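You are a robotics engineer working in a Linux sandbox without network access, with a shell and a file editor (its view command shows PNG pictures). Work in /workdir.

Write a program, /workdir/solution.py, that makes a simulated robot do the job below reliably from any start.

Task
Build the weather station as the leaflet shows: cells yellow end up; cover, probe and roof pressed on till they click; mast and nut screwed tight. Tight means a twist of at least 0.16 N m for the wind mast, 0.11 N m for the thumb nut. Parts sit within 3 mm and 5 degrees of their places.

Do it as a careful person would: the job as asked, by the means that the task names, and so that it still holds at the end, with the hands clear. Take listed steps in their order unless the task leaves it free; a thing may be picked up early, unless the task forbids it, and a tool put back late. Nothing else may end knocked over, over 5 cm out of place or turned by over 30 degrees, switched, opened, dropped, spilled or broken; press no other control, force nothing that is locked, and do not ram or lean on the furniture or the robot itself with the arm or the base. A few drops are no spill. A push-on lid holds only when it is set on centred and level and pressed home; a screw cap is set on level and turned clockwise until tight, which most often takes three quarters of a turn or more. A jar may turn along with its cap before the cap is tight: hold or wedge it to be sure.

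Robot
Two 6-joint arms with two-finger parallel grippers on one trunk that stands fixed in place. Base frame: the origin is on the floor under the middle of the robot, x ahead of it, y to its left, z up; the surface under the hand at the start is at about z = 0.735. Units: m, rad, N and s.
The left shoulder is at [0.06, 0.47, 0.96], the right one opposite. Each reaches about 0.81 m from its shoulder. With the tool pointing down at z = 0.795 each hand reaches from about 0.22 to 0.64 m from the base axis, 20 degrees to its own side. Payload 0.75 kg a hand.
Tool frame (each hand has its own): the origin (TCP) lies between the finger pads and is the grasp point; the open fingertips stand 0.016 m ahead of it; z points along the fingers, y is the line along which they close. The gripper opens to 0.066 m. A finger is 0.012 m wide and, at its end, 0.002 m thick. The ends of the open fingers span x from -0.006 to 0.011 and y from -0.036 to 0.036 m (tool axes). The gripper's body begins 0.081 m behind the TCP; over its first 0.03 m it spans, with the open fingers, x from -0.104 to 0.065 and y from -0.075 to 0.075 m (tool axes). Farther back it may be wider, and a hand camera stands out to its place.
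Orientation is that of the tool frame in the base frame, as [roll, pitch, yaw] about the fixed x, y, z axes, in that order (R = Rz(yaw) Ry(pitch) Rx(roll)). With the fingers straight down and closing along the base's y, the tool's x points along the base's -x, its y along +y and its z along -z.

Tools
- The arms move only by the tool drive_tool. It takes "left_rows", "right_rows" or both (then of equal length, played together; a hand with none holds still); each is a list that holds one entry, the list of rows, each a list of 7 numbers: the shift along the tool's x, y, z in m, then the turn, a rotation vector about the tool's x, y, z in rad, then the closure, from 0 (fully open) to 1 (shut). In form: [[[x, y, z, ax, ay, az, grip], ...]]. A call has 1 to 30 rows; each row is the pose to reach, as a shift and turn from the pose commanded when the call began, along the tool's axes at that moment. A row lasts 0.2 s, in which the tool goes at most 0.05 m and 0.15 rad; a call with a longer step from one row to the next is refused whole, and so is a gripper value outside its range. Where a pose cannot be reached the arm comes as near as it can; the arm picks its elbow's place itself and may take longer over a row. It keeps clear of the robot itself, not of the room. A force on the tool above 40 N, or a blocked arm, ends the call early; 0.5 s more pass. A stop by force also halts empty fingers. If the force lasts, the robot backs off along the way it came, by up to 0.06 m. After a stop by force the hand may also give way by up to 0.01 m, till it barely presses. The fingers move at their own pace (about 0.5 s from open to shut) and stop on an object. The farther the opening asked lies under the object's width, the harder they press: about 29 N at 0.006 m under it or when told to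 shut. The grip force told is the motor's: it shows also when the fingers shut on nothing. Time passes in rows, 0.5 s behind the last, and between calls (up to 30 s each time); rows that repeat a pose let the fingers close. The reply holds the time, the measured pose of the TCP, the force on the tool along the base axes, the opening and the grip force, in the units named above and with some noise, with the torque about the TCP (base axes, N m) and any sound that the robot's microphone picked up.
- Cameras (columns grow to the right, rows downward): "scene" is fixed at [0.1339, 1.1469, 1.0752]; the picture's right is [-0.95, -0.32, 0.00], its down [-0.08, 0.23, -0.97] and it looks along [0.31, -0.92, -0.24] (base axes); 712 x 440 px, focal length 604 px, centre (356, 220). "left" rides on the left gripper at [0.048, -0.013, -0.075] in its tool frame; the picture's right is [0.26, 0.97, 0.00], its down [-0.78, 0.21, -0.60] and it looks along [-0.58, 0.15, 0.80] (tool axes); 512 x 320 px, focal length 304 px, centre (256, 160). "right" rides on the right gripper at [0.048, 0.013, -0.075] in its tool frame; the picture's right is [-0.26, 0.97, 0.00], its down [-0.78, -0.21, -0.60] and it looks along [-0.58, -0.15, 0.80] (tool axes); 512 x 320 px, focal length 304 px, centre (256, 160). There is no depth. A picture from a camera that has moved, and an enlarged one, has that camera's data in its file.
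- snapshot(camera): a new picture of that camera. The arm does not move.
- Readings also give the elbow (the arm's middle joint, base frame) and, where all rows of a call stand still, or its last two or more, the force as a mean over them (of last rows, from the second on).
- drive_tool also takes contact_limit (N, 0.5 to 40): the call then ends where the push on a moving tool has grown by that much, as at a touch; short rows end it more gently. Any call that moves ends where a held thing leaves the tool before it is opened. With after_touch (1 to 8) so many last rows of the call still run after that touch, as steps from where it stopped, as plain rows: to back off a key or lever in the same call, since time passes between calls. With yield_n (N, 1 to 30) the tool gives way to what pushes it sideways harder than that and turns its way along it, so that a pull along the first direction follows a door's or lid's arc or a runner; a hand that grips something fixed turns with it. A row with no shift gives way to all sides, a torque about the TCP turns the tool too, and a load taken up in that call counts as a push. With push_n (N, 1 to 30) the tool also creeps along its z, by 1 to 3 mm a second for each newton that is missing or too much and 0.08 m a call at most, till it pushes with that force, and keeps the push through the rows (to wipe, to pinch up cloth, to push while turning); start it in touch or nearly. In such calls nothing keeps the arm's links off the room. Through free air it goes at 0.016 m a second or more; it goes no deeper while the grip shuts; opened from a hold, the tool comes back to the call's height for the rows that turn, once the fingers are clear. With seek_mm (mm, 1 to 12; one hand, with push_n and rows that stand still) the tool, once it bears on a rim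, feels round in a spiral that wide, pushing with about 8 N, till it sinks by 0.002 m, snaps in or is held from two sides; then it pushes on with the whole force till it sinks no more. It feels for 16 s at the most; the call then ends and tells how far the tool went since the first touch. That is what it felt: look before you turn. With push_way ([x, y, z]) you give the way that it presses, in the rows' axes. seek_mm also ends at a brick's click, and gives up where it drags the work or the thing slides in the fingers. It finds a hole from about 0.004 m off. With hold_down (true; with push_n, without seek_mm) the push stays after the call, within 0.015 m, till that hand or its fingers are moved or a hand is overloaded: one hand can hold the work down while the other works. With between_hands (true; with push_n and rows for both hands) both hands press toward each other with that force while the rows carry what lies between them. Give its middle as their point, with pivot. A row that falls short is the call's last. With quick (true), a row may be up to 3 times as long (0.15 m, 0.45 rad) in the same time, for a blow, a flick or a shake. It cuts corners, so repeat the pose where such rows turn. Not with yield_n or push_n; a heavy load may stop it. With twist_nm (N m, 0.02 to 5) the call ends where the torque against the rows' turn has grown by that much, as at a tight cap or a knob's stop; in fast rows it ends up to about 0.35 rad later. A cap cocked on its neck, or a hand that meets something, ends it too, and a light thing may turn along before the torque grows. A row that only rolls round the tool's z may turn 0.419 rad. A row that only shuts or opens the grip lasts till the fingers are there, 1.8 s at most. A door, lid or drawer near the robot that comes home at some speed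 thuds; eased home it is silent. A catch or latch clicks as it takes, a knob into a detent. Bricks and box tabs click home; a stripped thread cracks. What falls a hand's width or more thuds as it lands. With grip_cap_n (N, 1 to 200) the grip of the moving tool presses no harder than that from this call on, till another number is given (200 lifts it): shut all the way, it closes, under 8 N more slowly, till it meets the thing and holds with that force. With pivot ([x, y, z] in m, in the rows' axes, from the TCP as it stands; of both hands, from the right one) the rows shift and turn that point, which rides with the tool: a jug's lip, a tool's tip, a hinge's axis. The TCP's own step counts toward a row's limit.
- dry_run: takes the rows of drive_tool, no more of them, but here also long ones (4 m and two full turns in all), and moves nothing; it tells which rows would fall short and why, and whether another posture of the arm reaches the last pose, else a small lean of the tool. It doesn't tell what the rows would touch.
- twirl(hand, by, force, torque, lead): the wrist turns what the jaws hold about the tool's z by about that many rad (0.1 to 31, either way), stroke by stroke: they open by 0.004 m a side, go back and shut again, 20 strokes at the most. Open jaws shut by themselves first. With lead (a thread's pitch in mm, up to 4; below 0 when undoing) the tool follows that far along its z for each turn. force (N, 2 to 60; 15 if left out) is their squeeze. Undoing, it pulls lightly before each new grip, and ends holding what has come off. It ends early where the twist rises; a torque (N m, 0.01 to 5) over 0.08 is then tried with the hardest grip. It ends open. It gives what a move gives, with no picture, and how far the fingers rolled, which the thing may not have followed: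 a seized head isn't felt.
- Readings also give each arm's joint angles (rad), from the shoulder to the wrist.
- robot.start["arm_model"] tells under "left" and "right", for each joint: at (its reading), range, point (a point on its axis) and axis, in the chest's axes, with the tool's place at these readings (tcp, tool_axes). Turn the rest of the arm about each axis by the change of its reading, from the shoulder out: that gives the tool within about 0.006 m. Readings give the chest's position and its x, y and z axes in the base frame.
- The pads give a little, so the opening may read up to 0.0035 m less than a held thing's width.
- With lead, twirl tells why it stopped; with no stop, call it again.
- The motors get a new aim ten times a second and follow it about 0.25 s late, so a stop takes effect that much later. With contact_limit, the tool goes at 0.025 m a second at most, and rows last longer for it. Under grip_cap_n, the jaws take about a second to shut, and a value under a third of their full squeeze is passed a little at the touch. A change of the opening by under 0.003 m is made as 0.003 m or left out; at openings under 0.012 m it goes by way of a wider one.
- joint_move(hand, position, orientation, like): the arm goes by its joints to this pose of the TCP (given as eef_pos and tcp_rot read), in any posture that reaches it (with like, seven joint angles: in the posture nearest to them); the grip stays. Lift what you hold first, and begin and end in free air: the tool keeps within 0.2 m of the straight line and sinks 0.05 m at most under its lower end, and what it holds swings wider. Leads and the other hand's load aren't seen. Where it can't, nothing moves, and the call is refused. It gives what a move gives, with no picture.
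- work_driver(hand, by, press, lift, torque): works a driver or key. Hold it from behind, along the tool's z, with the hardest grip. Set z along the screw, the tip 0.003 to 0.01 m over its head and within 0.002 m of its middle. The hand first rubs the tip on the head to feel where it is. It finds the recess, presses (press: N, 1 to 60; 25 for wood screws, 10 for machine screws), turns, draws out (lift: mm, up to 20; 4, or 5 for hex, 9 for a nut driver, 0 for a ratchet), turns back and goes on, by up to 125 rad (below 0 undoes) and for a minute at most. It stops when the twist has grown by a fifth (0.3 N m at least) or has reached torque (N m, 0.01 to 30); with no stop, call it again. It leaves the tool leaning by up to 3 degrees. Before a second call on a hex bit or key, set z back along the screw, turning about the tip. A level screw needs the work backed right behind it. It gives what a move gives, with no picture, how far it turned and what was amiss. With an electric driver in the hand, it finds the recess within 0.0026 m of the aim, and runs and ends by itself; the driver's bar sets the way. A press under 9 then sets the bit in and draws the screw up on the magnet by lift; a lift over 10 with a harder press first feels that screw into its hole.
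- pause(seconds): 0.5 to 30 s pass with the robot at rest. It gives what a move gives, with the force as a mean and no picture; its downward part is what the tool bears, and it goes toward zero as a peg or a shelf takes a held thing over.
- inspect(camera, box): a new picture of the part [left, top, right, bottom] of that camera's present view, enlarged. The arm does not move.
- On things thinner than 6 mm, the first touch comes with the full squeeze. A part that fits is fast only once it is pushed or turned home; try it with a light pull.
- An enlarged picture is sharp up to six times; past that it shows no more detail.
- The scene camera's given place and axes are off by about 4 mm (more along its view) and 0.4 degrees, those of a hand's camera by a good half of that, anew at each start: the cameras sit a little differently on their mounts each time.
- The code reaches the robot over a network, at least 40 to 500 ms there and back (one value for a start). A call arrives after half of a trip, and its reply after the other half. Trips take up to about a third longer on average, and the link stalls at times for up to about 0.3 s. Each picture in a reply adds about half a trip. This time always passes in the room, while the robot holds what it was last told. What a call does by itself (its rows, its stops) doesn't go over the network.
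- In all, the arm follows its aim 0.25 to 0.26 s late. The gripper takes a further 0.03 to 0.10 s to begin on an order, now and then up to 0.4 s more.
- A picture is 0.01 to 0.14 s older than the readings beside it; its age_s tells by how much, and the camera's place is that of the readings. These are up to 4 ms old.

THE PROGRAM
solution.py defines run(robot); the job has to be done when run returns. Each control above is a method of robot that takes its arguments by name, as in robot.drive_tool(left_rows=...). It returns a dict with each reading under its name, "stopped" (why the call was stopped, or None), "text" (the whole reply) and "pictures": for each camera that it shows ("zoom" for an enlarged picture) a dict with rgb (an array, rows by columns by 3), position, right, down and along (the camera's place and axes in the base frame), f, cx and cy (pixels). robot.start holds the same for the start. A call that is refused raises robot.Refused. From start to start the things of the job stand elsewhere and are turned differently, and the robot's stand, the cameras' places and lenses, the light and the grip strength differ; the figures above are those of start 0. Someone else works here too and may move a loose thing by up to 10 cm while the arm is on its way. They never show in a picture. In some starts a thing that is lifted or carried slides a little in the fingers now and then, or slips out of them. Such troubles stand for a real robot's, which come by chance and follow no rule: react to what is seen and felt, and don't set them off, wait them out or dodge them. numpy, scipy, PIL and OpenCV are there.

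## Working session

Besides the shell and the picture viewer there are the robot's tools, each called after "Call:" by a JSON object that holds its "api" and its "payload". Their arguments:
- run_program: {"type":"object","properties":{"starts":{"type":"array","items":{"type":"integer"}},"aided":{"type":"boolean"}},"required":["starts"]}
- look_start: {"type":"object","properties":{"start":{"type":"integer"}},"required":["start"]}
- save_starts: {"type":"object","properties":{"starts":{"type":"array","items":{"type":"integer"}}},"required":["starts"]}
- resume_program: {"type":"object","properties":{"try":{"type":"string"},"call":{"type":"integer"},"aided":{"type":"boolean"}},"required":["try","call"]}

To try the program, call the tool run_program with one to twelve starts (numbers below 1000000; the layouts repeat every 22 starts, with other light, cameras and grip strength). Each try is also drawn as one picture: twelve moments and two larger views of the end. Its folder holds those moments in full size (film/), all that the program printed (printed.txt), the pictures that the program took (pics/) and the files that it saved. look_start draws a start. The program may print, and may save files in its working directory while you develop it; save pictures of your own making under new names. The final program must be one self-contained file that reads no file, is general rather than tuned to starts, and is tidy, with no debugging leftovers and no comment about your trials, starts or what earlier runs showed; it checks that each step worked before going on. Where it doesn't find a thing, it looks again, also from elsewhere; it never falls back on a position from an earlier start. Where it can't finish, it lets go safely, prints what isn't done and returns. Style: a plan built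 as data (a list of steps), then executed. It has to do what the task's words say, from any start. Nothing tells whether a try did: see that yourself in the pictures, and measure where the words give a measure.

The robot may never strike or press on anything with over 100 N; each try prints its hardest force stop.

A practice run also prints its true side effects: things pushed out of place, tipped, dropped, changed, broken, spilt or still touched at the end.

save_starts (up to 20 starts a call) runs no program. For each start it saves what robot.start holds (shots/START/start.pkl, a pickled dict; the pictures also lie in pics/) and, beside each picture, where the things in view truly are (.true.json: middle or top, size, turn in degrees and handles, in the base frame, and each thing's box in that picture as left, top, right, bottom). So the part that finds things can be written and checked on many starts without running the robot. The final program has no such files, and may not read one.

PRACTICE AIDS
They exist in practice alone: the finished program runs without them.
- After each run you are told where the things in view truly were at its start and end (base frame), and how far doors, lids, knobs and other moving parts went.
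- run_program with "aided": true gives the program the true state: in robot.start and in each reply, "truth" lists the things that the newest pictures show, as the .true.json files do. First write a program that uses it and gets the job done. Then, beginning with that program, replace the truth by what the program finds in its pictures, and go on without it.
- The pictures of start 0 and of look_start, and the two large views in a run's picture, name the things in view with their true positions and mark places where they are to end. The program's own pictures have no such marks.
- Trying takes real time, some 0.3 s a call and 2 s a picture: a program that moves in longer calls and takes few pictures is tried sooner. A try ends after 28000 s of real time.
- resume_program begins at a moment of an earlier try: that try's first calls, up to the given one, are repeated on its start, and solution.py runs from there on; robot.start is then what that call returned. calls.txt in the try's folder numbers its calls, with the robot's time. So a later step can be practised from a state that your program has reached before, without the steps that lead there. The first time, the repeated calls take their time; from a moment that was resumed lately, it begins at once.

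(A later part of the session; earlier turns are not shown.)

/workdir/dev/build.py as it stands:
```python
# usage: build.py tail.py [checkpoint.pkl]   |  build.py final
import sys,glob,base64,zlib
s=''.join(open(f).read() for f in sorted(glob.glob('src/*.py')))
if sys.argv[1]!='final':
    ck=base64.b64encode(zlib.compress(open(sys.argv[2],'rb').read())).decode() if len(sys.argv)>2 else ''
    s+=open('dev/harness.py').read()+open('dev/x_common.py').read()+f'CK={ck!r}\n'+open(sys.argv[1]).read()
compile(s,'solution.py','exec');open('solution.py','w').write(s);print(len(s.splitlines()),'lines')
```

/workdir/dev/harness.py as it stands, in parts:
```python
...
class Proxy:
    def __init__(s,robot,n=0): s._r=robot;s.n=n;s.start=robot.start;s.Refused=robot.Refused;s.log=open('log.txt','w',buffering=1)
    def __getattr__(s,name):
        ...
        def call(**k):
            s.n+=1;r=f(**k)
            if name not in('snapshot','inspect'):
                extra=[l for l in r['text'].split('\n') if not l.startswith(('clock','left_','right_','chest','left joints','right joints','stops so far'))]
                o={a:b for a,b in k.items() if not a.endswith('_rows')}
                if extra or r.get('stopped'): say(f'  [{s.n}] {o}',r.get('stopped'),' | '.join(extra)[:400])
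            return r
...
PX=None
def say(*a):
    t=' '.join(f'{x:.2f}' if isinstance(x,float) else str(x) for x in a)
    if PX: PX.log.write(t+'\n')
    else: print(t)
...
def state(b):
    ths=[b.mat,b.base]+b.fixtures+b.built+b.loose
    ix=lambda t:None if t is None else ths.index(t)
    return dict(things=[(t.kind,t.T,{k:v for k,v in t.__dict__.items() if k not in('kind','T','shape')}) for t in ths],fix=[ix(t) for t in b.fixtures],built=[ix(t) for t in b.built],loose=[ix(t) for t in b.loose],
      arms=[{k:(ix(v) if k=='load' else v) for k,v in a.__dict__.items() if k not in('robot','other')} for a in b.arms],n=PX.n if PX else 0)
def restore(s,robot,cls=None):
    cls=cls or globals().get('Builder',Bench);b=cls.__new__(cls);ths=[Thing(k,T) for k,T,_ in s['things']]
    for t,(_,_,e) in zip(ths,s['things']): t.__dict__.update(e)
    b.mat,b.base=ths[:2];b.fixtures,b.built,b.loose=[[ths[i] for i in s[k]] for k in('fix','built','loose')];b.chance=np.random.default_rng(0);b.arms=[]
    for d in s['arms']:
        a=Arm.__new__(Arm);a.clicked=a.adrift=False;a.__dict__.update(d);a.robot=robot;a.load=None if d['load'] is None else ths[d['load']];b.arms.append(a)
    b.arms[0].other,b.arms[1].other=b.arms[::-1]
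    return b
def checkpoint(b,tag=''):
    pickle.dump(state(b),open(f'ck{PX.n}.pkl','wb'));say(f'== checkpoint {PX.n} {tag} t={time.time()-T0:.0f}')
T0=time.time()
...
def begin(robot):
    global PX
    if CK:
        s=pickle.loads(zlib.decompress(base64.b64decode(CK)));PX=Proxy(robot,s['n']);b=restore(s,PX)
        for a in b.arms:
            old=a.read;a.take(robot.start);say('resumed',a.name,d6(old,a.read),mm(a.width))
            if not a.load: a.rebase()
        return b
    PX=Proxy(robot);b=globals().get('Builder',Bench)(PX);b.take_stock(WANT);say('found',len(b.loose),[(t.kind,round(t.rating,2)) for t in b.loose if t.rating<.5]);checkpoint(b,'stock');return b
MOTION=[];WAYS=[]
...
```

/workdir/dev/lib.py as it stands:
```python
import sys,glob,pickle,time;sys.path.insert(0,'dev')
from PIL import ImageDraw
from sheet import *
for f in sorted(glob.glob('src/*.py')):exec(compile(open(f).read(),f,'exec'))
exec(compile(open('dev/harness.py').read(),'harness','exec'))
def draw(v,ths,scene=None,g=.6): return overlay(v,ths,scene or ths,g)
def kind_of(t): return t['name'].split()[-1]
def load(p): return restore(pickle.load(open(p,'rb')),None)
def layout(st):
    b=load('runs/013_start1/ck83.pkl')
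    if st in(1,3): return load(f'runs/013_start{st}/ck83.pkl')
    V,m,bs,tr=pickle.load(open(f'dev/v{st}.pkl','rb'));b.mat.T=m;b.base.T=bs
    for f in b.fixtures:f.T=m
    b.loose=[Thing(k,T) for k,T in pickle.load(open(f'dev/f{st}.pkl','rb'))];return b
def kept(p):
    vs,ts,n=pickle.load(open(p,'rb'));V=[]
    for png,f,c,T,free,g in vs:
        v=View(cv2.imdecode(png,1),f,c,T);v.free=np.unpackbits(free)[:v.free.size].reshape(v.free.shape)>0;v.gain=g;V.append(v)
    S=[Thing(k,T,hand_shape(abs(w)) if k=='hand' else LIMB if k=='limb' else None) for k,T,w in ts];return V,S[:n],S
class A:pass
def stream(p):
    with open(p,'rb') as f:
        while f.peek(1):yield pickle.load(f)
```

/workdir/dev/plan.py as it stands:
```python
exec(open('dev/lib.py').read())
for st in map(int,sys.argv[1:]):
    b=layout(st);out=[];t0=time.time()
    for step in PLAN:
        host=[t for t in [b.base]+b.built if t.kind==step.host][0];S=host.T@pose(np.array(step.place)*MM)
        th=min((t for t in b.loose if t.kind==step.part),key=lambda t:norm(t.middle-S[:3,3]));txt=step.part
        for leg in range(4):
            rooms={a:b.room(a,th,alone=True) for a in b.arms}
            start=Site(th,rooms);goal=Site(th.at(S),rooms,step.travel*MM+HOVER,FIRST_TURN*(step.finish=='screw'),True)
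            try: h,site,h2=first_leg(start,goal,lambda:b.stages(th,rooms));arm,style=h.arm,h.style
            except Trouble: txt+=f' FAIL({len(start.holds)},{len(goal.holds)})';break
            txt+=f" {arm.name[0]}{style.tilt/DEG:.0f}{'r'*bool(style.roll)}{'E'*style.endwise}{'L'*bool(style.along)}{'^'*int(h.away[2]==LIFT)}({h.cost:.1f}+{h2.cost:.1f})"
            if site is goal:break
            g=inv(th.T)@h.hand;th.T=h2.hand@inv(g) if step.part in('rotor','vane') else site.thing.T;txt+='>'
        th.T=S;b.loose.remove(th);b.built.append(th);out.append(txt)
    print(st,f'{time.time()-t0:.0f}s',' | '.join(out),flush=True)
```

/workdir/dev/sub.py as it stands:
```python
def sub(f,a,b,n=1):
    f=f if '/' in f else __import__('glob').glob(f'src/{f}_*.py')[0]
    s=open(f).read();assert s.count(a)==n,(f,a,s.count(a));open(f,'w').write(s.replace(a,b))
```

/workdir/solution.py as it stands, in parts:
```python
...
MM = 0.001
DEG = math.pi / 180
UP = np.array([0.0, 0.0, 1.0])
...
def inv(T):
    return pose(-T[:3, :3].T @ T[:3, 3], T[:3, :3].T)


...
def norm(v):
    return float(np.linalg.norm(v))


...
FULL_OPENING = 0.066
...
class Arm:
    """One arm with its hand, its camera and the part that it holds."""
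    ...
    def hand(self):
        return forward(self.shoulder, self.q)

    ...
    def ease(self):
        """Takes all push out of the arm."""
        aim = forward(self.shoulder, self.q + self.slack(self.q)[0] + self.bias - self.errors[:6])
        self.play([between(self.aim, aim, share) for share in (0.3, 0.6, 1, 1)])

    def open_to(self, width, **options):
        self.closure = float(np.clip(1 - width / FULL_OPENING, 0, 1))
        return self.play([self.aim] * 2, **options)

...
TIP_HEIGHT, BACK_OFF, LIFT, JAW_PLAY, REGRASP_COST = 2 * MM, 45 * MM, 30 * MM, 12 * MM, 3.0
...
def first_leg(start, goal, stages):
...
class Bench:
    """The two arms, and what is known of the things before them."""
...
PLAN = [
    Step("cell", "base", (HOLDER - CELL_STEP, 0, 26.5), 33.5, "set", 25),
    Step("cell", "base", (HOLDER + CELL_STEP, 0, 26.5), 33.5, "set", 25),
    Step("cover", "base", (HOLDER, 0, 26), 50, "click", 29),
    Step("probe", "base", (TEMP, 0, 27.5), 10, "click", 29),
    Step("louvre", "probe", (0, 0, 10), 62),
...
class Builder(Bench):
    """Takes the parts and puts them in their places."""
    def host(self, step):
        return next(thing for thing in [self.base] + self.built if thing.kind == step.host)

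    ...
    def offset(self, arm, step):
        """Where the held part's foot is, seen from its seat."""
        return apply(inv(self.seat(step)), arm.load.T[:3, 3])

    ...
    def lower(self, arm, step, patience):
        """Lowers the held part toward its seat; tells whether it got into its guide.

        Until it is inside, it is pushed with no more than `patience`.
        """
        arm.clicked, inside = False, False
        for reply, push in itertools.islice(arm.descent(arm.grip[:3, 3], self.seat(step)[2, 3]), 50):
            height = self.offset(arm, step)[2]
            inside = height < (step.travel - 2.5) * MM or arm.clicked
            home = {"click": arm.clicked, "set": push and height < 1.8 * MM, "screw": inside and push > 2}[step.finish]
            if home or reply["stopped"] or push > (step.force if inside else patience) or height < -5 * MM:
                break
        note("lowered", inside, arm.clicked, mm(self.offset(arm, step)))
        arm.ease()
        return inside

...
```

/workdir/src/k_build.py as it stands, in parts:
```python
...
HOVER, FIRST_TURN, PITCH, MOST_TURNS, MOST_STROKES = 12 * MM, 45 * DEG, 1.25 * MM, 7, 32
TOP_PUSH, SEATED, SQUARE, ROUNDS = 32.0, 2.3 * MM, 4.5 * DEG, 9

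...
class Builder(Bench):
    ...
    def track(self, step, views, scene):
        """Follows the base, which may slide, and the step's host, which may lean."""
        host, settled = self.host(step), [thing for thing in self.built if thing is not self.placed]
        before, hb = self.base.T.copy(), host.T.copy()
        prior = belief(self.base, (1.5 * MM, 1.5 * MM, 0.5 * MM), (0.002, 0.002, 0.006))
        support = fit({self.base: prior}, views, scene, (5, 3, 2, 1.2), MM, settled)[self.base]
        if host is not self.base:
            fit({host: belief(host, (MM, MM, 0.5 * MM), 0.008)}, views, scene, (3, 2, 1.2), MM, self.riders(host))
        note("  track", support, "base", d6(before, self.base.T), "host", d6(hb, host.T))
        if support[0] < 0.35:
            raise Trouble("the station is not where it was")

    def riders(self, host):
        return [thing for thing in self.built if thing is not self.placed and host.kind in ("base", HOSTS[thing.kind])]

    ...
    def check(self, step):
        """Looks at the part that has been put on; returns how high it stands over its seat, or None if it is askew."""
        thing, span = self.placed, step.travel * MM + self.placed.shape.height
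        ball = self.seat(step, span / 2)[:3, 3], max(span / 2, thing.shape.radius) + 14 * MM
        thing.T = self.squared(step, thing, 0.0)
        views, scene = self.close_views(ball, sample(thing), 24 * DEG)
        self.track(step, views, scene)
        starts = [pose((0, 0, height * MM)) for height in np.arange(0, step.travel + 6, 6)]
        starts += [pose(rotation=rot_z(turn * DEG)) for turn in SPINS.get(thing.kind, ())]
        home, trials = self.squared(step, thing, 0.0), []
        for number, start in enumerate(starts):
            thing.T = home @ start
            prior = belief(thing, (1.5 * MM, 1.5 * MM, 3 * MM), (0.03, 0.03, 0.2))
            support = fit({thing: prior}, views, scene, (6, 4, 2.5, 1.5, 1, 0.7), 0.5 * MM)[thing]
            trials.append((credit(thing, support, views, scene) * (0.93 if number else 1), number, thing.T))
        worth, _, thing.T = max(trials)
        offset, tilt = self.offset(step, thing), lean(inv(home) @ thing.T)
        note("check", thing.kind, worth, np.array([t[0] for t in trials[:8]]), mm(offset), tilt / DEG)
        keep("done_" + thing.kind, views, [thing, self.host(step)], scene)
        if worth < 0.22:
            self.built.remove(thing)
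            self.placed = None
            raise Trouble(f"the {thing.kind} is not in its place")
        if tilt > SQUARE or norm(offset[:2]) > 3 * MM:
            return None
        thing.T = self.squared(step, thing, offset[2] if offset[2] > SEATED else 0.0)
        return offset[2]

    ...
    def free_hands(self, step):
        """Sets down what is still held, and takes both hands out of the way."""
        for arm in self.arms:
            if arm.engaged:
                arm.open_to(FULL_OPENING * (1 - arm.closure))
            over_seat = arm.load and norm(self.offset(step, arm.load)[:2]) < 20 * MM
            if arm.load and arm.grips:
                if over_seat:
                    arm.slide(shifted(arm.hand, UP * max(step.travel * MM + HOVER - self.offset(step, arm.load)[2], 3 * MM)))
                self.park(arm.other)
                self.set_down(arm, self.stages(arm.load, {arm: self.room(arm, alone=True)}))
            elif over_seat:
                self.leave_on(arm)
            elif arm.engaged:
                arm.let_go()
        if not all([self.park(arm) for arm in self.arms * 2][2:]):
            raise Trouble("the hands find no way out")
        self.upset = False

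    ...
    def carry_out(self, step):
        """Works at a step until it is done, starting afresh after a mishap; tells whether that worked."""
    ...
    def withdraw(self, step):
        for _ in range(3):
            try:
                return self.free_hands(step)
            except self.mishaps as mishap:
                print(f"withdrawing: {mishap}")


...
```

```bash
cd /workdir && python3 - <<'EOF'
exec(open('dev/sub.py').read())
sub('k','''        host, settled = self.host(step), [thing for thing in self.built if thing is not self.placed]
        before, hb''','''        host = self.host(step)
        before, hb''')
sub('k','MM, settled)[self.base]','MM, self.riders(self.base))[self.base]')
sub('k','''                arm.open_to(FULL_OPENING * (1 - arm.closure))
''','''                arm.ease()
''')
sub('k','''        if tilt > SQUARE or norm(offset[:2]) > 3 * MM:
''','''        if max(tilt / SQUARE, norm(offset[:2]) / CENTRED) > (2 if self.fast or step.twists else 1):
''')
sub('k','TOP_PUSH, SEATED, SQUARE, ROUNDS = 32.0, 2.3 * MM, 4.5 * DEG, 9','TOP_PUSH, SEATED, CENTRED, SQUARE, ROUNDS = 32.0, 2.3 * MM, 3 * MM, 4.5 * DEG, 9')
sub('dev/harness.py',"a=Arm.__new__(Arm);a.clicked=a.adrift=False;","a=Arm.__new__(Arm);a.clicked=a.adrift=False;a.engaged=None;")
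sub('dev/harness.py',"if k not in('robot','other')}","if k not in('robot','other','engaged')}")
sub('dev/harness.py',"    b.arms[0].other,b.arms[1].other=b.arms[::-1]\n","    b.arms[0].other,b.arms[1].other=b.arms[::-1];b.placed=None;b.fast=b.upset=b.stale=False;b.surveyed=True;b.mishaps=(Trouble,robot.Refused) if robot else Trouble\n")
s=open('dev/harness.py').read()
a=s.index("    PX=Proxy(robot);b=");b=s.index("MOTION=")
s=s[:a]+"    PX=Proxy(robot);return Builder(PX)\n"+s[b:]
s=s.replace("s.n+=1;r=f(**k)","s.n+=1;r=f(**k);s.clock=r.get('clock',s.clock)").replace("s._r=robot;s.n=n;","s._r=robot;s.n=n;s.clock=0;").replace("t={time.time()-T0:.0f}')","real={time.time()-T0:.0f} cpu={time.process_time():.0f} sim={PX.clock:.0f}')")
open('dev/harness.py','w').write(s)
sub('dev/plan.py',"FIRST_TURN*(step.finish=='screw')","FIRST_TURN*bool(step.twists)")
sub('dev/plan.py',"h,site,h2=first_leg(","h,site=first_leg(")
sub('dev/plan.py',"""{'^'*int(h.away[2]==LIFT)}({h.cost:.1f}+{h2.cost:.1f})""","""{'^'*int(abs(norm(h.away)-LIFT)<1e-4)}({h.cost:.1f}+{site.holds[next(k for k,v in start.holds.items() if v is h)].cost:.1f})""")
sub('dev/plan.py',"g=inv(th.T)@h.hand;th.T=h2.hand@inv(g) if step.part in('rotor','vane') else site.thing.T;","th.T=site.thing.T;")
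EOF
cat > dev/x_common.py <<'EOF'
import os
START=int(os.getcwd().split('start')[-1]) if 'start' in os.getcwd() else -1
_stock=Bench.take_stock
def _kept_stock(self,wanted):
    _stock(self,wanted);checkpoint(self,'stock')
Bench.take_stock=_kept_stock
def drive(robot,steps):
    b=begin(robot)
    try:
        for step in steps:
            say('#### step',PLAN.index(step),step.part)
            if not b.carry_out(step): say('GAVE UP',step.part);print('GAVE UP',step.part);break
            checkpoint(b,'done '+step.part)
        else: say('ALL DONE');print('ALL DONE')
        b.withdraw(step)
    except Exception: say(traceback.format_exc());print(traceback.format_exc()[-600:])
EOF
cat > dev/t_parts.py <<'EOF'
SUB={0:[0,1,2,3],11:[0,1,2,9,10],2:[3,4,5,6,7,8],13:[2,9,10,11],7:[11,12,13,14,15],16:[11,12,13,14,15],18:[0,1,9,10],14:[0,1,2]}
def run(robot): drive(robot,[PLAN[k] for k in SUB.get(START,range(16))])
EOF
export OMP_NUM_THREADS=1 OPENBLAS_NUM_THREADS=1; (python3 dev/plan.py 0 2 11 14 > /tmp/p1 2>&1 &  python3 dev/plan.py 1 7 16 18 > /tmp/p2 2>&1; wait); cat /tmp/p1 /tmp/p2; python3 dev/build.py dev/t_parts.py; python3 -m pyflakes solution.py 2>&1 | head
```

```text
0 32s cell l28(0.6+2.2) | cell l10(0.1+2.1) | cover l73(1.3+2.0) | probe l10(0.1+0.1) | louvre l28(0.3+0.3) | louvre l28(1.2+1.0) | louvre l10(0.1+0.7) | louvre l28r(1.5+1.3) | roof l0(0.0+0.4) | tube l20(0.2+0.5) | funnel r40(0.5+0.8) | mast l44(2.1+0.9) | rotor r61(1.4+2.6) | ring r61(1.9+2.7) | vane r51^(7.4+0.9)> l28(0.3+0.3) | nut l28(0.7+0.6)
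2 26s cell l20(0.3+2.1) | cell l10(0.0+2.2) | cover l-7L(0.2+0.1)> l54(0.4+1.0) | probe l10(0.1+0.1) | louvre l0(0.0+0.5) | louvre l10(0.1+1.1) | louvre l10(0.1+0.7) | louvre l10(0.2+0.7) | roof l20(1.5+0.7) | tube l28(0.3+0.6) | funnel r28(0.2+0.6) | mast r44(0.6+4.4) | rotor r54(0.8+1.3) | ring r51(0.3+1.9) | vane r54(0.9+1.2) | nut r51(0.7+3.0)
11 15s cell l28(0.4+2.6) | cell l35(0.4+2.8) | cover l42EL(2.4+1.6)> l61(0.3+1.3) | probe l28(0.5+0.3) | louvre l28(0.4+0.4) | louvre l28(0.2+1.1) | louvre l20(0.2+1.0) | louvre l20(0.2+1.0) | roof l20(0.4+0.8) | tube r28(0.3+0.7) | funnel r35(0.2+0.5) | mast r44(0.6+3.6) | rotor r54(1.0+1.3) | ring r51(1.2+1.8) | vane r54(1.7+1.2) | nut r51(0.8+3.2)
14 14s cell l40(0.5+2.9) | cell l57r^(1.5+3.6) | cover l-49rL(2.3+1.2)> r49L(1.0+1.0) | probe l28(0.5+0.4) | louvre l28(1.1+0.4) | louvre l28(0.3+1.2) | louvre l20(0.2+1.1) | louvre l20(0.2+1.1) | roof l20(0.1+0.9) | tube r10(0.0+0.1) | funnel r10(0.1+0.1) | mast r20(0.1+0.3) | rotor r35(0.4+0.4) | ring r28(0.1+1.2) | vane r35(0.7+0.4) | nut r35(0.9+0.8)
1 28s cell l10(0.1+2.1) | cell l20(0.2+2.1) | cover l-14L(0.3+0.4)> l35L(0.5+1.1) | probe l10(0.2+0.1) | louvre l20(0.9+0.6) | louvre l10(0.1+1.1) | louvre l10(0.1+0.7) | louvre l10(0.4+0.7) | roof l0(0.0+0.5) | tube l35(0.4+0.7) | funnel r28(0.3+0.5) | mast r44(0.6+4.1) | rotor r54(0.9+1.3) | ring r28(0.7+0.3)> l28(0.3+1.4) | vane r54(0.9+1.2) | nut r51(0.9+2.9)
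7 23s cell l20(0.1+2.2) | cell l20(0.2+2.3) | cover l49L(0.5+0.7) | probe l10(0.2+0.1) | louvre l10(0.1+0.5) | louvre l10(0.1+1.2) | louvre l10(0.1+0.7) | louvre l20r(1.0+1.2) | roof l10(0.4+0.5) | tube r20(0.1+0.3) | funnel r20(0.1+0.3) | mast r35(0.4+1.1) | rotor r44(0.8+0.9) | ring r44(0.6+1.5) | vane r44(1.3+0.9) | nut r44(0.7+1.2)
16 13s cell l35(0.4+3.0) | cell l44(0.6+3.3) | cover l-35L(1.7+0.4)> l42L(0.6+1.3) | probe l28(0.6+0.4) | louvre l28(0.4+0.4) | louvre l28^(1.1+1.2) | louvre l20(0.2+1.1) | louvre l20(0.2+1.1) | roof l20(0.3+0.9) | tube r35(1.0+0.5) | funnel r28(0.3+0.4) | mast r35(0.4+1.5) | rotor r44(1.2+1.0) | ring r44(0.9+1.5) | vane r44(2.0+1.0) | nut r44(1.0+1.4)
18 26s cell l20(0.1+2.3) | cell l35rL(3.4+3.7) | cover l90(0.1+0.1)> l42L(0.6+0.9) | probe l20(0.2+0.2) | louvre l10(0.1+0.5) | louvre l10(0.1+1.2) | louvre l10(0.1+0.8) | louvre l20(0.7+0.9) | roof l10(1.0+0.5) | tube r73(0.8+1.6) | funnel r20(0.2+0.3) | mast r35(0.4+1.2) | rotor r44(0.8+0.9) | ring r44(0.7+1.5) | vane r44(1.2+0.8) | nut r44(0.6+1.2)
2263 lines
python3.13: No module named pyflakes
```

```bash
cd /workdir && cat > dev/lint.py <<'EOF'
import symtable,builtins,sys,ast,re
s=open('solution.py').read();t=symtable.symtable(s,'s','exec');top={x.get_name() for x in t.get_symbols() if x.is_assigned() or x.is_imported() or x.is_namespace()}
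used=set()
def walk(t):
    for x in t.get_symbols():
        if x.is_referenced() and (x.is_global() or t.get_type()=='module'):
            used.add(x.get_name())
            if x.get_name() not in top and not hasattr(builtins,x.get_name()): print('undefined',x.get_name(),'in',t.get_name())
    for c in t.get_children(): walk(c)
walk(t);print('unused',sorted(top-used))
tree=ast.parse(s);attrs={n.attr for n in ast.walk(tree) if isinstance(n,ast.Attribute)}
defs={f.name for c in ast.walk(tree) if isinstance(c,ast.ClassDef) for f in c.body if isinstance(f,ast.FunctionDef)}
stored={n.attr for n in ast.walk(tree) if isinstance(n,ast.Attribute) and isinstance(n.ctx,ast.Store)}|{n.target.id for n in ast.walk(tree) if isinstance(n,ast.AnnAssign)}
print('unused methods',sorted(d for d in defs-attrs if not d.startswith('__')))
print('unknown attrs',sorted({n.attr for n in ast.walk(tree) if isinstance(n,ast.Attribute) and isinstance(n.value,ast.Name) and n.value.id in('self','arm','hold','step','thing','site','builder','watcher')}-defs-stored))
EOF
python3 dev/lint.py
```

```text
unused ['MOTION', 'WANT', 'WAYS', '_', 'field', 'run', 'sys', 'wrap']
unused methods []
unknown attrs []
```

Call:
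{"api": "run_program", "payload": {"starts": [0,11,2,13,7,16,18,14]}}

```text
start 0: the program ran to its end; ended at 672 s after 291 calls; force stops 0; side effects: none; picture: runs/029_start0/film.png
truly, at the start (base frame, m): penlight cell middle [0.611, 0.104, 0.769], turned 56.0 degrees; penlight cell middle [0.583, 0.55, 0.769], turned -136.0 degrees; shield louvre middle [0.386, 0.139, 0.75], turned 74.0 degrees; shield louvre middle [0.378, 0.513, 0.748], turned 134.0 degrees; shield louvre middle [0.437, 0.35, 0.75], turned -40.0 degrees; shield louvre middle [0.49, 0.538, 0.75], turned -93.0 degrees; rain tube middle [0.448, 0.035, 0.779], turned -173.0 degrees; rain funnel middle [0.408, -0.314, 0.751], turned 87.0 degrees; cup rotor middle [0.675, -0.259, 0.759], turned 128.0 degrees; spacer ring middle [0.54, -0.285, 0.745], turned -169.0 degrees; wind vane middle [0.645, -0.026, 0.764], turned -90.0 degrees; cell cover middle [0.548, 0.616, 0.754], turned -40.0 degrees; temperature probe middle [0.63, 0.365, 0.786], turned -90.0 degrees; shield roof middle [0.557, 0.361, 0.753], turned 121.0 degrees; wind mast middle [0.54, -0.075, 0.834], turned -90.0 degrees; thumb nut middle [0.396, -0.06, 0.752], turned 40.0 degrees
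truly, at the end (base frame, m): shield louvre middle [0.386, 0.139, 0.749], turned 74.0 degrees; shield louvre middle [0.378, 0.513, 0.748], turned 134.0 degrees; shield louvre middle [0.437, 0.35, 0.75], turned -40.0 degrees; shield louvre middle [0.49, 0.538, 0.75], turned -93.0 degrees; rain tube middle [0.448, 0.035, 0.779], turned -173.0 degrees; rain funnel middle [0.408, -0.314, 0.751], turned 87.0 degrees; cup rotor middle [0.675, -0.259, 0.759], turned 128.0 degrees; wind vane middle [0.645, -0.026, 0.764], turned -90.0 degrees; cell cover middle [0.54, 0.185, 0.798], turned 89.0 degrees; temperature probe middle [0.539, 0.261, 0.808], turned -156.0 degrees; shield roof middle [0.557, 0.361, 0.753], turned 121.0 degrees; wind mast middle [0.54, -0.075, 0.834], turned -90.0 degrees; thumb nut middle [0.396, -0.06, 0.752], turned 40.0 degrees
ALL DONE

start 11: the program ran to its end; ended at 1063 s after 466 calls; force stops 0; side effects: none; picture: runs/029_start11/film.png
truly, at the start (base frame, m): penlight cell middle [0.432, 0.306, 0.76], turned 115.0 degrees; penlight cell middle [0.632, 0.331, 0.769], turned 140.0 degrees; shield louvre middle [0.451, 0.132, 0.75], turned -104.0 degrees; shield louvre middle [0.394, 0.391, 0.741], turned 12.0 degrees; shield louvre middle [0.518, 0.446, 0.75], turned 124.0 degrees; shield louvre middle [0.584, 0.254, 0.75], turned -24.0 degrees; rain tube middle [0.493, -0.117, 0.779], turned 79.0 degrees; rain funnel middle [0.541, -0.417, 0.753], turned -15.0 degrees; cup rotor middle [0.665, -0.347, 0.759], turned 174.0 degrees; spacer ring middle [0.576, -0.241, 0.748], turned -15.0 degrees; wind vane middle [0.699, -0.192, 0.764], turned 66.0 degrees; cell cover middle [0.73, 0.42, 0.758],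 turned 139.0 degrees; temperature probe middle [0.68, 0.265, 0.786], turned -90.0 degrees; shield roof middle [0.622, 0.497, 0.75], turned -140.0 degrees; wind mast middle [0.59, -0.175, 0.834], turned -90.0 degrees; thumb nut middle [0.486, -0.24, 0.752], turned 91.0 degrees
truly, at the end (base frame, m): shield louvre middle [0.451, 0.132, 0.75], turned -104.0 degrees; shield louvre middle [0.394, 0.391, 0.741], turned 12.0 degrees; shield louvre middle [0.518, 0.446, 0.75], turned 124.0 degrees; shield louvre middle [0.584, 0.254, 0.75], turned -24.0 degrees; rain tube middle [0.591, -0.06, 0.805], turned 130.0 degrees; rain funnel middle [0.59, -0.061, 0.845], turned 102.0 degrees; cup rotor middle [0.665, -0.347, 0.759], turned 174.0 degrees; spacer ring middle [0.576, -0.241, 0.748], turned -15.0 degrees; wind vane middle [0.699, -0.192, 0.764], turned 66.0 degrees; cell cover middle [0.59, 0.085, 0.798], turned 89.0 degrees; temperature probe middle [0.68, 0.265, 0.786], turned -90.0 degrees; shield roof middle [0.622, 0.497, 0.75], turned -139.0 degrees; wind mast middle [0.59, -0.175, 0.834], turned -90.0 degrees; thumb nut middle [0.486, -0.24, 0.752], turned 91.0 degrees
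funnel: the funnel is not where it was
ALL DONE

start 2: the program ran to its end; ended at 1109 s after 465 calls; force stops 0; side effects: none; picture: runs/029_start2/film.png
truly, at the start (base frame, m): penlight cell middle [0.688, 0.356, 0.769], turned -11.0 degrees; penlight cell middle [0.526, 0.564, 0.76], turned 20.0 degrees; shield louvre middle [0.436, 0.295, 0.75], turned -105.0 degrees; shield louvre middle [0.393, 0.416, 0.75], turned -166.0 degrees; shield louvre middle [0.435, 0.192, 0.75], turned -101.0 degrees; shield louvre middle [0.395, 0.113, 0.75], turned -8.0 degrees; rain tube middle [0.413, 0.005, 0.779], turned -129.0 degrees; rain funnel middle [0.474, -0.16, 0.76], turned -101.0 degrees; cup rotor middle [0.649, -0.34, 0.752], turned 10.0 degrees; spacer ring middle [0.49, -0.365, 0.739], turned 108.0 degrees; wind vane middle [0.615, -0.229, 0.764], turned -10.0 degrees; cell cover middle [0.582, 0.314, 0.758], turned 98.0 degrees; temperature probe middle [0.63, 0.315, 0.786], turned -90.0 degrees; shield roof middle [0.665, 0.54, 0.751], turned -112.0 degrees; wind mast middle [0.54, -0.125, 0.834], turned -90.0 degrees; thumb nut middle [0.51, -0.29, 0.752], turned 70.0 degrees
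truly, at the end (base frame, m): penlight cell middle [0.688, 0.356, 0.769], turned -11.0 degrees; penlight cell middle [0.526, 0.564, 0.76], turned 20.0 degrees; shield louvre middle [0.538, 0.209, 0.801], turned 169.0 degrees; shield louvre middle [0.537, 0.209, 0.827], turned -38.0 degrees; shield louvre middle [0.539, 0.21, 0.788], turned 34.0 degrees; shield louvre middle [0.538, 0.209, 0.814], turned -104.0 degrees; rain tube middle [0.413, 0.005, 0.779], turned -128.0 degrees; rain funnel middle [0.474, -0.16, 0.76], turned -100.0 degrees; cup rotor middle [0.649, -0.34, 0.752], turned 10.0 degrees; spacer ring middle [0.49, -0.365, 0.739], turned 108.0 degrees; wind vane middle [0.615, -0.229, 0.764], turned -10.0 degrees; cell cover middle [0.582, 0.314, 0.758], turned 98.0 degrees; shield roof middle [0.536, 0.209, 0.844], turned 132.0 degrees; wind mast middle [0.54, -0.125, 0.834], turned -90.0 degrees; thumb nut middle [0.51, -0.29, 0.752], turned 70.0 degrees
louvre: the louvre is not where it was
ALL DONE

start 13: the program ran to its end; ended at 967 s after 365 calls; force stops 0; side effects: none; picture: runs/029_start13/film.png
truly, at the start (base frame, m): penlight cell middle [0.662, 0.328, 0.769], turned 26.0 degrees; penlight cell middle [0.588, 0.547, 0.76], turned 76.0 degrees; shield louvre middle [0.641, 0.186, 0.75], turned 29.0 degrees; shield louvre middle [0.295, 0.473, 0.741], turned 114.0 degrees; shield louvre middle [0.388, 0.064, 0.75], turned 2.0 degrees; shield louvre middle [0.448, 0.232, 0.75], turned -32.0 degrees; rain tube middle [0.432, -0.068, 0.779], turned -113.0 degrees; rain funnel middle [0.357, -0.178, 0.753], turned 15.0 degrees; cup rotor middle [0.579, -0.346, 0.756], turned -107.0 degrees; spacer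 ring middle [0.59, -0.148, 0.748], turned 177.0 degrees; wind vane middle [0.645, -0.076, 0.764], turned -90.0 degrees; cell cover middle [0.54, 0.345, 0.758], turned -62.0 degrees; temperature probe middle [0.63, 0.315, 0.786], turned -90.0 degrees; shield roof middle [0.44, 0.57, 0.744], turned 78.0 degrees; wind mast middle [0.54, -0.125, 0.834], turned -90.0 degrees; thumb nut middle [0.508, -0.228, 0.752], turned 67.0 degrees
truly, at the end (base frame, m): penlight cell middle [0.662, 0.328, 0.769], turned 26.0 degrees; penlight cell middle [0.588, 0.547, 0.76], turned 76.0 degrees; shield louvre middle [0.642, 0.186, 0.75], turned 29.0 degrees; shield louvre middle [0.295, 0.473, 0.741], turned 114.0 degrees; shield louvre middle [0.387, 0.064, 0.75], turned 2.0 degrees; shield louvre middle [0.449, 0.232, 0.75], turned -32.0 degrees; rain tube middle [0.542, -0.012, 0.805], turned -69.0 degrees; rain funnel middle [0.542, -0.012, 0.845], turned -159.0 degrees; cup rotor middle [0.58, -0.347, 0.756], turned -108.0 degrees; spacer ring middle [0.591, -0.148, 0.748], turned 177.0 degrees; wind vane middle [0.646, -0.076, 0.764], turned -90.0 degrees; cell cover middle [0.541, 0.133, 0.798], turned 90.0 degrees; temperature probe middle [0.63, 0.315, 0.786], turned -90.0 degrees; shield roof middle [0.44, 0.57, 0.744], turned 78.0 degrees; wind mast middle [0.541, 0.063, 0.856], turned -12.0 degrees; thumb nut middle [0.509, -0.228, 0.752], turned 67.0 degrees
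ALL DONE

start 7: the program ran to its end; ended at 4372 s after 2020 calls; force stops 0; side effects: none; picture: runs/029_start7/film.png
truly, at the start (base frame, m): penlight cell middle [0.451, 0.255, 0.769], turned 147.0 degrees; penlight cell middle [0.574, 0.383, 0.769], turned 103.0 degrees; shield louvre middle [0.432, 0.312, 0.75], turned 6.0 degrees; shield louvre middle [0.378, 0.412, 0.748], turned 115.0 degrees; shield louvre middle [0.438, 0.075, 0.75], turned -63.0 degrees; shield louvre middle [0.556, 0.294, 0.75], turned -152.0 degrees; rain tube middle [0.394, -0.178, 0.779], turned -122.0 degrees; rain funnel middle [0.494, -0.408, 0.751], turned 12.0 degrees; cup rotor middle [0.692, -0.405, 0.752], turned -114.0 degrees; spacer ring middle [0.444, -0.247, 0.748], turned 144.0 degrees; wind vane middle [0.645, -0.126, 0.764], turned -90.0 degrees; cell cover middle [0.574, 0.488, 0.757], turned -176.0 degrees; temperature probe middle [0.63, 0.265, 0.786], turned -90.0 degrees; shield roof middle [0.659, 0.458, 0.753], turned 135.0 degrees; wind mast middle [0.54, -0.175, 0.834], turned -90.0 degrees; thumb nut middle [0.57, -0.224, 0.752], turned 141.0 degrees
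truly, at the end (base frame, m): penlight cell middle [0.452, 0.254, 0.769], turned 147.0 degrees; penlight cell middle [0.575, 0.382, 0.769], turned 103.0 degrees; shield louvre middle [0.433, 0.311, 0.75], turned 6.0 degrees; shield louvre middle [0.378, 0.412, 0.748], turned 114.0 degrees; shield louvre middle [0.439, 0.074, 0.75], turned -63.0 degrees; shield louvre middle [0.557, 0.293, 0.75], turned -152.0 degrees; rain tube middle [0.395, -0.179, 0.779], turned -122.0 degrees; rain funnel middle [0.494, -0.408, 0.751], turned 12.0 degrees; cup rotor middle [0.504, 0.001, 0.885], turned -62.0 degrees; spacer ring middle [0.498, 0.013, 0.904], turned 67.0 degrees; wind vane middle [0.496, 0.007, 0.928], turned -111.0 degrees; cell cover middle [0.575, 0.49, 0.756], turned -178.0 degrees; temperature probe middle [0.631, 0.264, 0.786], turned -90.0 degrees; shield roof middle [0.66, 0.457, 0.753], turned 135.0 degrees; wind mast middle [0.498, 0.013, 0.856], turned -121.0 degrees; thumb nut middle [0.498, 0.013, 0.941], turned 25.0 degrees
mast: the mast does not come tight
nut: the nut does not go in
nut: the right arm finds no free way
nut: the nut does not go in
nut: the nut does not go in
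nut: the nut does not go in
nut: the nut does not go in
nut: the nut does not go in
GAVE UP nut

start 16: the program ran to its end; ended at 3680 s after 1586 calls; force stops 0; side effects: none; picture: runs/029_start16/film.png
truly, at the start (base frame, m): penlight cell middle [0.529, 0.261, 0.769], turned 137.0 degrees; penlight cell middle [0.538, 0.357, 0.769], turned 121.0 degrees; shield louvre middle [0.626, 0.334, 0.75], turned -175.0 degrees; shield louvre middle [0.478, 0.336, 0.75], turned -82.0 degrees; shield louvre middle [0.498, -0.007, 0.75], turned 18.0 degrees; shield louvre middle [0.629, 0.235, 0.75], turned -175.0 degrees; rain tube middle [0.461, 0.096, 0.779], turned 95.0 degrees; rain funnel middle [0.456, -0.115, 0.76], turned -63.0 degrees; cup rotor middle [0.745, -0.42, 0.759], turned -56.0 degrees; spacer ring middle [0.507, -0.334, 0.748], turned 69.0 degrees; wind vane middle [0.695, -0.176, 0.764], turned -90.0 degrees; cell cover middle [0.738, 0.453, 0.754], turned 72.0 degrees; temperature probe middle [0.68, 0.215, 0.786], turned -90.0 degrees; shield roof middle [0.627, 0.455, 0.749], turned 12.0 degrees; wind mast middle [0.59, -0.225, 0.834], turned -90.0 degrees; thumb nut middle [0.465, -0.407, 0.752], turned 135.0 degrees
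truly, at the end (base frame, m): penlight cell middle [0.53, 0.261, 0.769], turned 137.0 degrees; penlight cell middle [0.539, 0.357, 0.769], turned 121.0 degrees; shield louvre middle [0.627, 0.334, 0.75], turned -175.0 degrees; shield louvre middle [0.479, 0.336, 0.75], turned -81.0 degrees; shield louvre middle [0.499, -0.007, 0.75], turned 18.0 degrees; shield louvre middle [0.63, 0.235, 0.75], turned -175.0 degrees; rain tube middle [0.462, 0.096, 0.779], turned 95.0 degrees; rain funnel middle [0.457, -0.115, 0.76], turned -63.0 degrees; cup rotor middle [0.578, -0.034, 0.885], turned 164.0 degrees; spacer ring middle [0.403, -0.215, 0.739], turned -72.0 degrees; wind vane middle [0.696, -0.176, 0.764], turned -90.0 degrees; cell cover middle [0.739, 0.454, 0.754], turned 73.0 degrees; shield roof middle [0.627, 0.456, 0.749], turned 13.0 degrees; wind mast middle [0.591, -0.038, 0.856], turned -6.0 degrees; thumb nut middle [0.466, -0.407, 0.752], turned 135.0 degrees
mast: the mast does not come tight
mast: the fingers cannot get at the mast
rotor: the rotor does not go in
ring: the ring does not go in
ring: the ring is not where it was
ring: the ring is not where it was
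ring: the ring is not where it was
ring: the ring is not where it was
ring: the ring is not where it was
ring: the ring is not where it was
ring: the ring is not where it was
ring: the ring is not where it was
GAVE UP ring

start 18: the program ran to its end; ended at 674 s after 267 calls; force stops 0; side effects: none; picture: runs/029_start18/film.png
truly, at the start (base frame, m): penlight cell middle [0.392, 0.2, 0.769], turned -52.0 degrees; penlight cell middle [0.657, 0.507, 0.742], turned -180.0 degrees; shield louvre middle [0.493, 0.354, 0.75], turned 2.0 degrees; shield louvre middle [0.284, 0.359, 0.741], turned 32.0 degrees; shield louvre middle [0.435, 0.116, 0.75], turned 173.0 degrees; shield louvre middle [0.579, 0.348, 0.75], turned -101.0 degrees; rain tube middle [0.354, -0.019, 0.752], turned 85.0 degrees; rain funnel middle [0.445, -0.25, 0.76], turned -90.0 degrees; cup rotor middle [0.67, -0.326, 0.759], turned -122.0 degrees; spacer ring middle [0.59, -0.21, 0.748], turned 18.0 degrees; wind vane middle [0.645, -0.126, 0.764], turned -90.0 degrees; cell cover middle [0.555, 0.274, 0.758], turned -88.0 degrees; temperature probe middle [0.63, 0.265, 0.786], turned -90.0 degrees; shield roof middle [0.487, 0.484, 0.753], turned 30.0 degrees; wind mast middle [0.54, -0.175, 0.834], turned -90.0 degrees; thumb nut middle [0.517, -0.415, 0.743], turned 9.0 degrees
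truly, at the end (base frame, m): penlight cell middle [0.541, 0.094, 0.795], turned 10.0 degrees; penlight cell middle [0.541, 0.075, 0.795], turned -72.0 degrees; shield louvre middle [0.493, 0.354, 0.75], turned 2.0 degrees; shield louvre middle [0.284, 0.359, 0.741], turned 32.0 degrees; shield louvre middle [0.435, 0.116, 0.75], turned 173.0 degrees; shield louvre middle [0.579, 0.348, 0.75], turned -101.0 degrees; rain tube middle [0.54, -0.06, 0.805], turned -179.0 degrees; rain funnel middle [0.54, -0.06, 0.845], turned 26.0 degrees; cup rotor middle [0.67, -0.326, 0.759], turned -122.0 degrees; spacer ring middle [0.59, -0.21, 0.748], turned 18.0 degrees; wind vane middle [0.645, -0.126, 0.764], turned -90.0 degrees; cell cover middle [0.555, 0.274, 0.758], turned -88.0 degrees; temperature probe middle [0.63, 0.265, 0.786], turned -90.0 degrees; shield roof middle [0.487, 0.484, 0.753], turned 30.0 degrees; wind mast middle [0.54, -0.175, 0.834], turned -90.0 degrees; thumb nut middle [0.517, -0.415, 0.743], turned 9.0 degrees
ALL DONE

start 14: the program ran to its end; ended at 690 s after 290 calls; force stops 0; side effects: none; picture: runs/029_start14/film.png
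truly, at the start (base frame, m): penlight cell middle [0.357, 0.191, 0.742], turned 90.0 degrees; penlight cell middle [0.569, 0.26, 0.769], turned -165.0 degrees; shield louvre middle [0.404, -0.103, 0.75], turned -93.0 degrees; shield louvre middle [0.323, 0.267, 0.741], turned -68.0 degrees; shield louvre middle [0.584, 0.324, 0.75], turned 129.0 degrees; shield louvre middle [0.578, 0.417, 0.741], turned -179.0 degrees; rain tube middle [0.428, -0.229, 0.779], turned 134.0 degrees; rain funnel middle [0.429, -0.296, 0.76], turned 10.0 degrees; cup rotor middle [0.618, -0.442, 0.759], turned 45.0 degrees; spacer ring middle [0.483, -0.393, 0.748], turned -156.0 degrees; wind vane middle [0.645, -0.226, 0.764], turned -90.0 degrees; cell cover middle [0.701, 0.26, 0.756], turned 96.0 degrees; temperature probe middle [0.63, 0.165, 0.786], turned -90.0 degrees; shield roof middle [0.453, 0.194, 0.753], turned 156.0 degrees; wind mast middle [0.54, -0.275, 0.834], turned -90.0 degrees; thumb nut middle [0.455, -0.472, 0.752], turned 157.0 degrees
truly, at the end (base frame, m): shield louvre middle [0.404, -0.103, 0.75], turned -93.0 degrees; shield louvre middle [0.323, 0.267, 0.741], turned -68.0 degrees; shield louvre middle [0.584, 0.324, 0.75], turned 129.0 degrees; shield louvre middle [0.578, 0.417, 0.741], turned -179.0 degrees; rain tube middle [0.428, -0.229, 0.779], turned 134.0 degrees; rain funnel middle [0.429, -0.296, 0.76], turned 10.0 degrees; cup rotor middle [0.618, -0.442, 0.759], turned 45.0 degrees; spacer ring middle [0.483, -0.393, 0.748], turned -156.0 degrees; wind vane middle [0.645, -0.226, 0.764], turned -90.0 degrees; cell cover middle [0.54, -0.015, 0.798], turned 90.0 degrees; temperature probe middle [0.63, 0.165, 0.786], turned -90.0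 degrees; shield roof middle [0.453, 0.194, 0.753], turned 156.0 degrees; wind mast middle [0.54, -0.275, 0.834], turned -90.0 degrees; thumb nut middle [0.455, -0.472, 0.752], turned 157.0 degrees
ALL DONE
```

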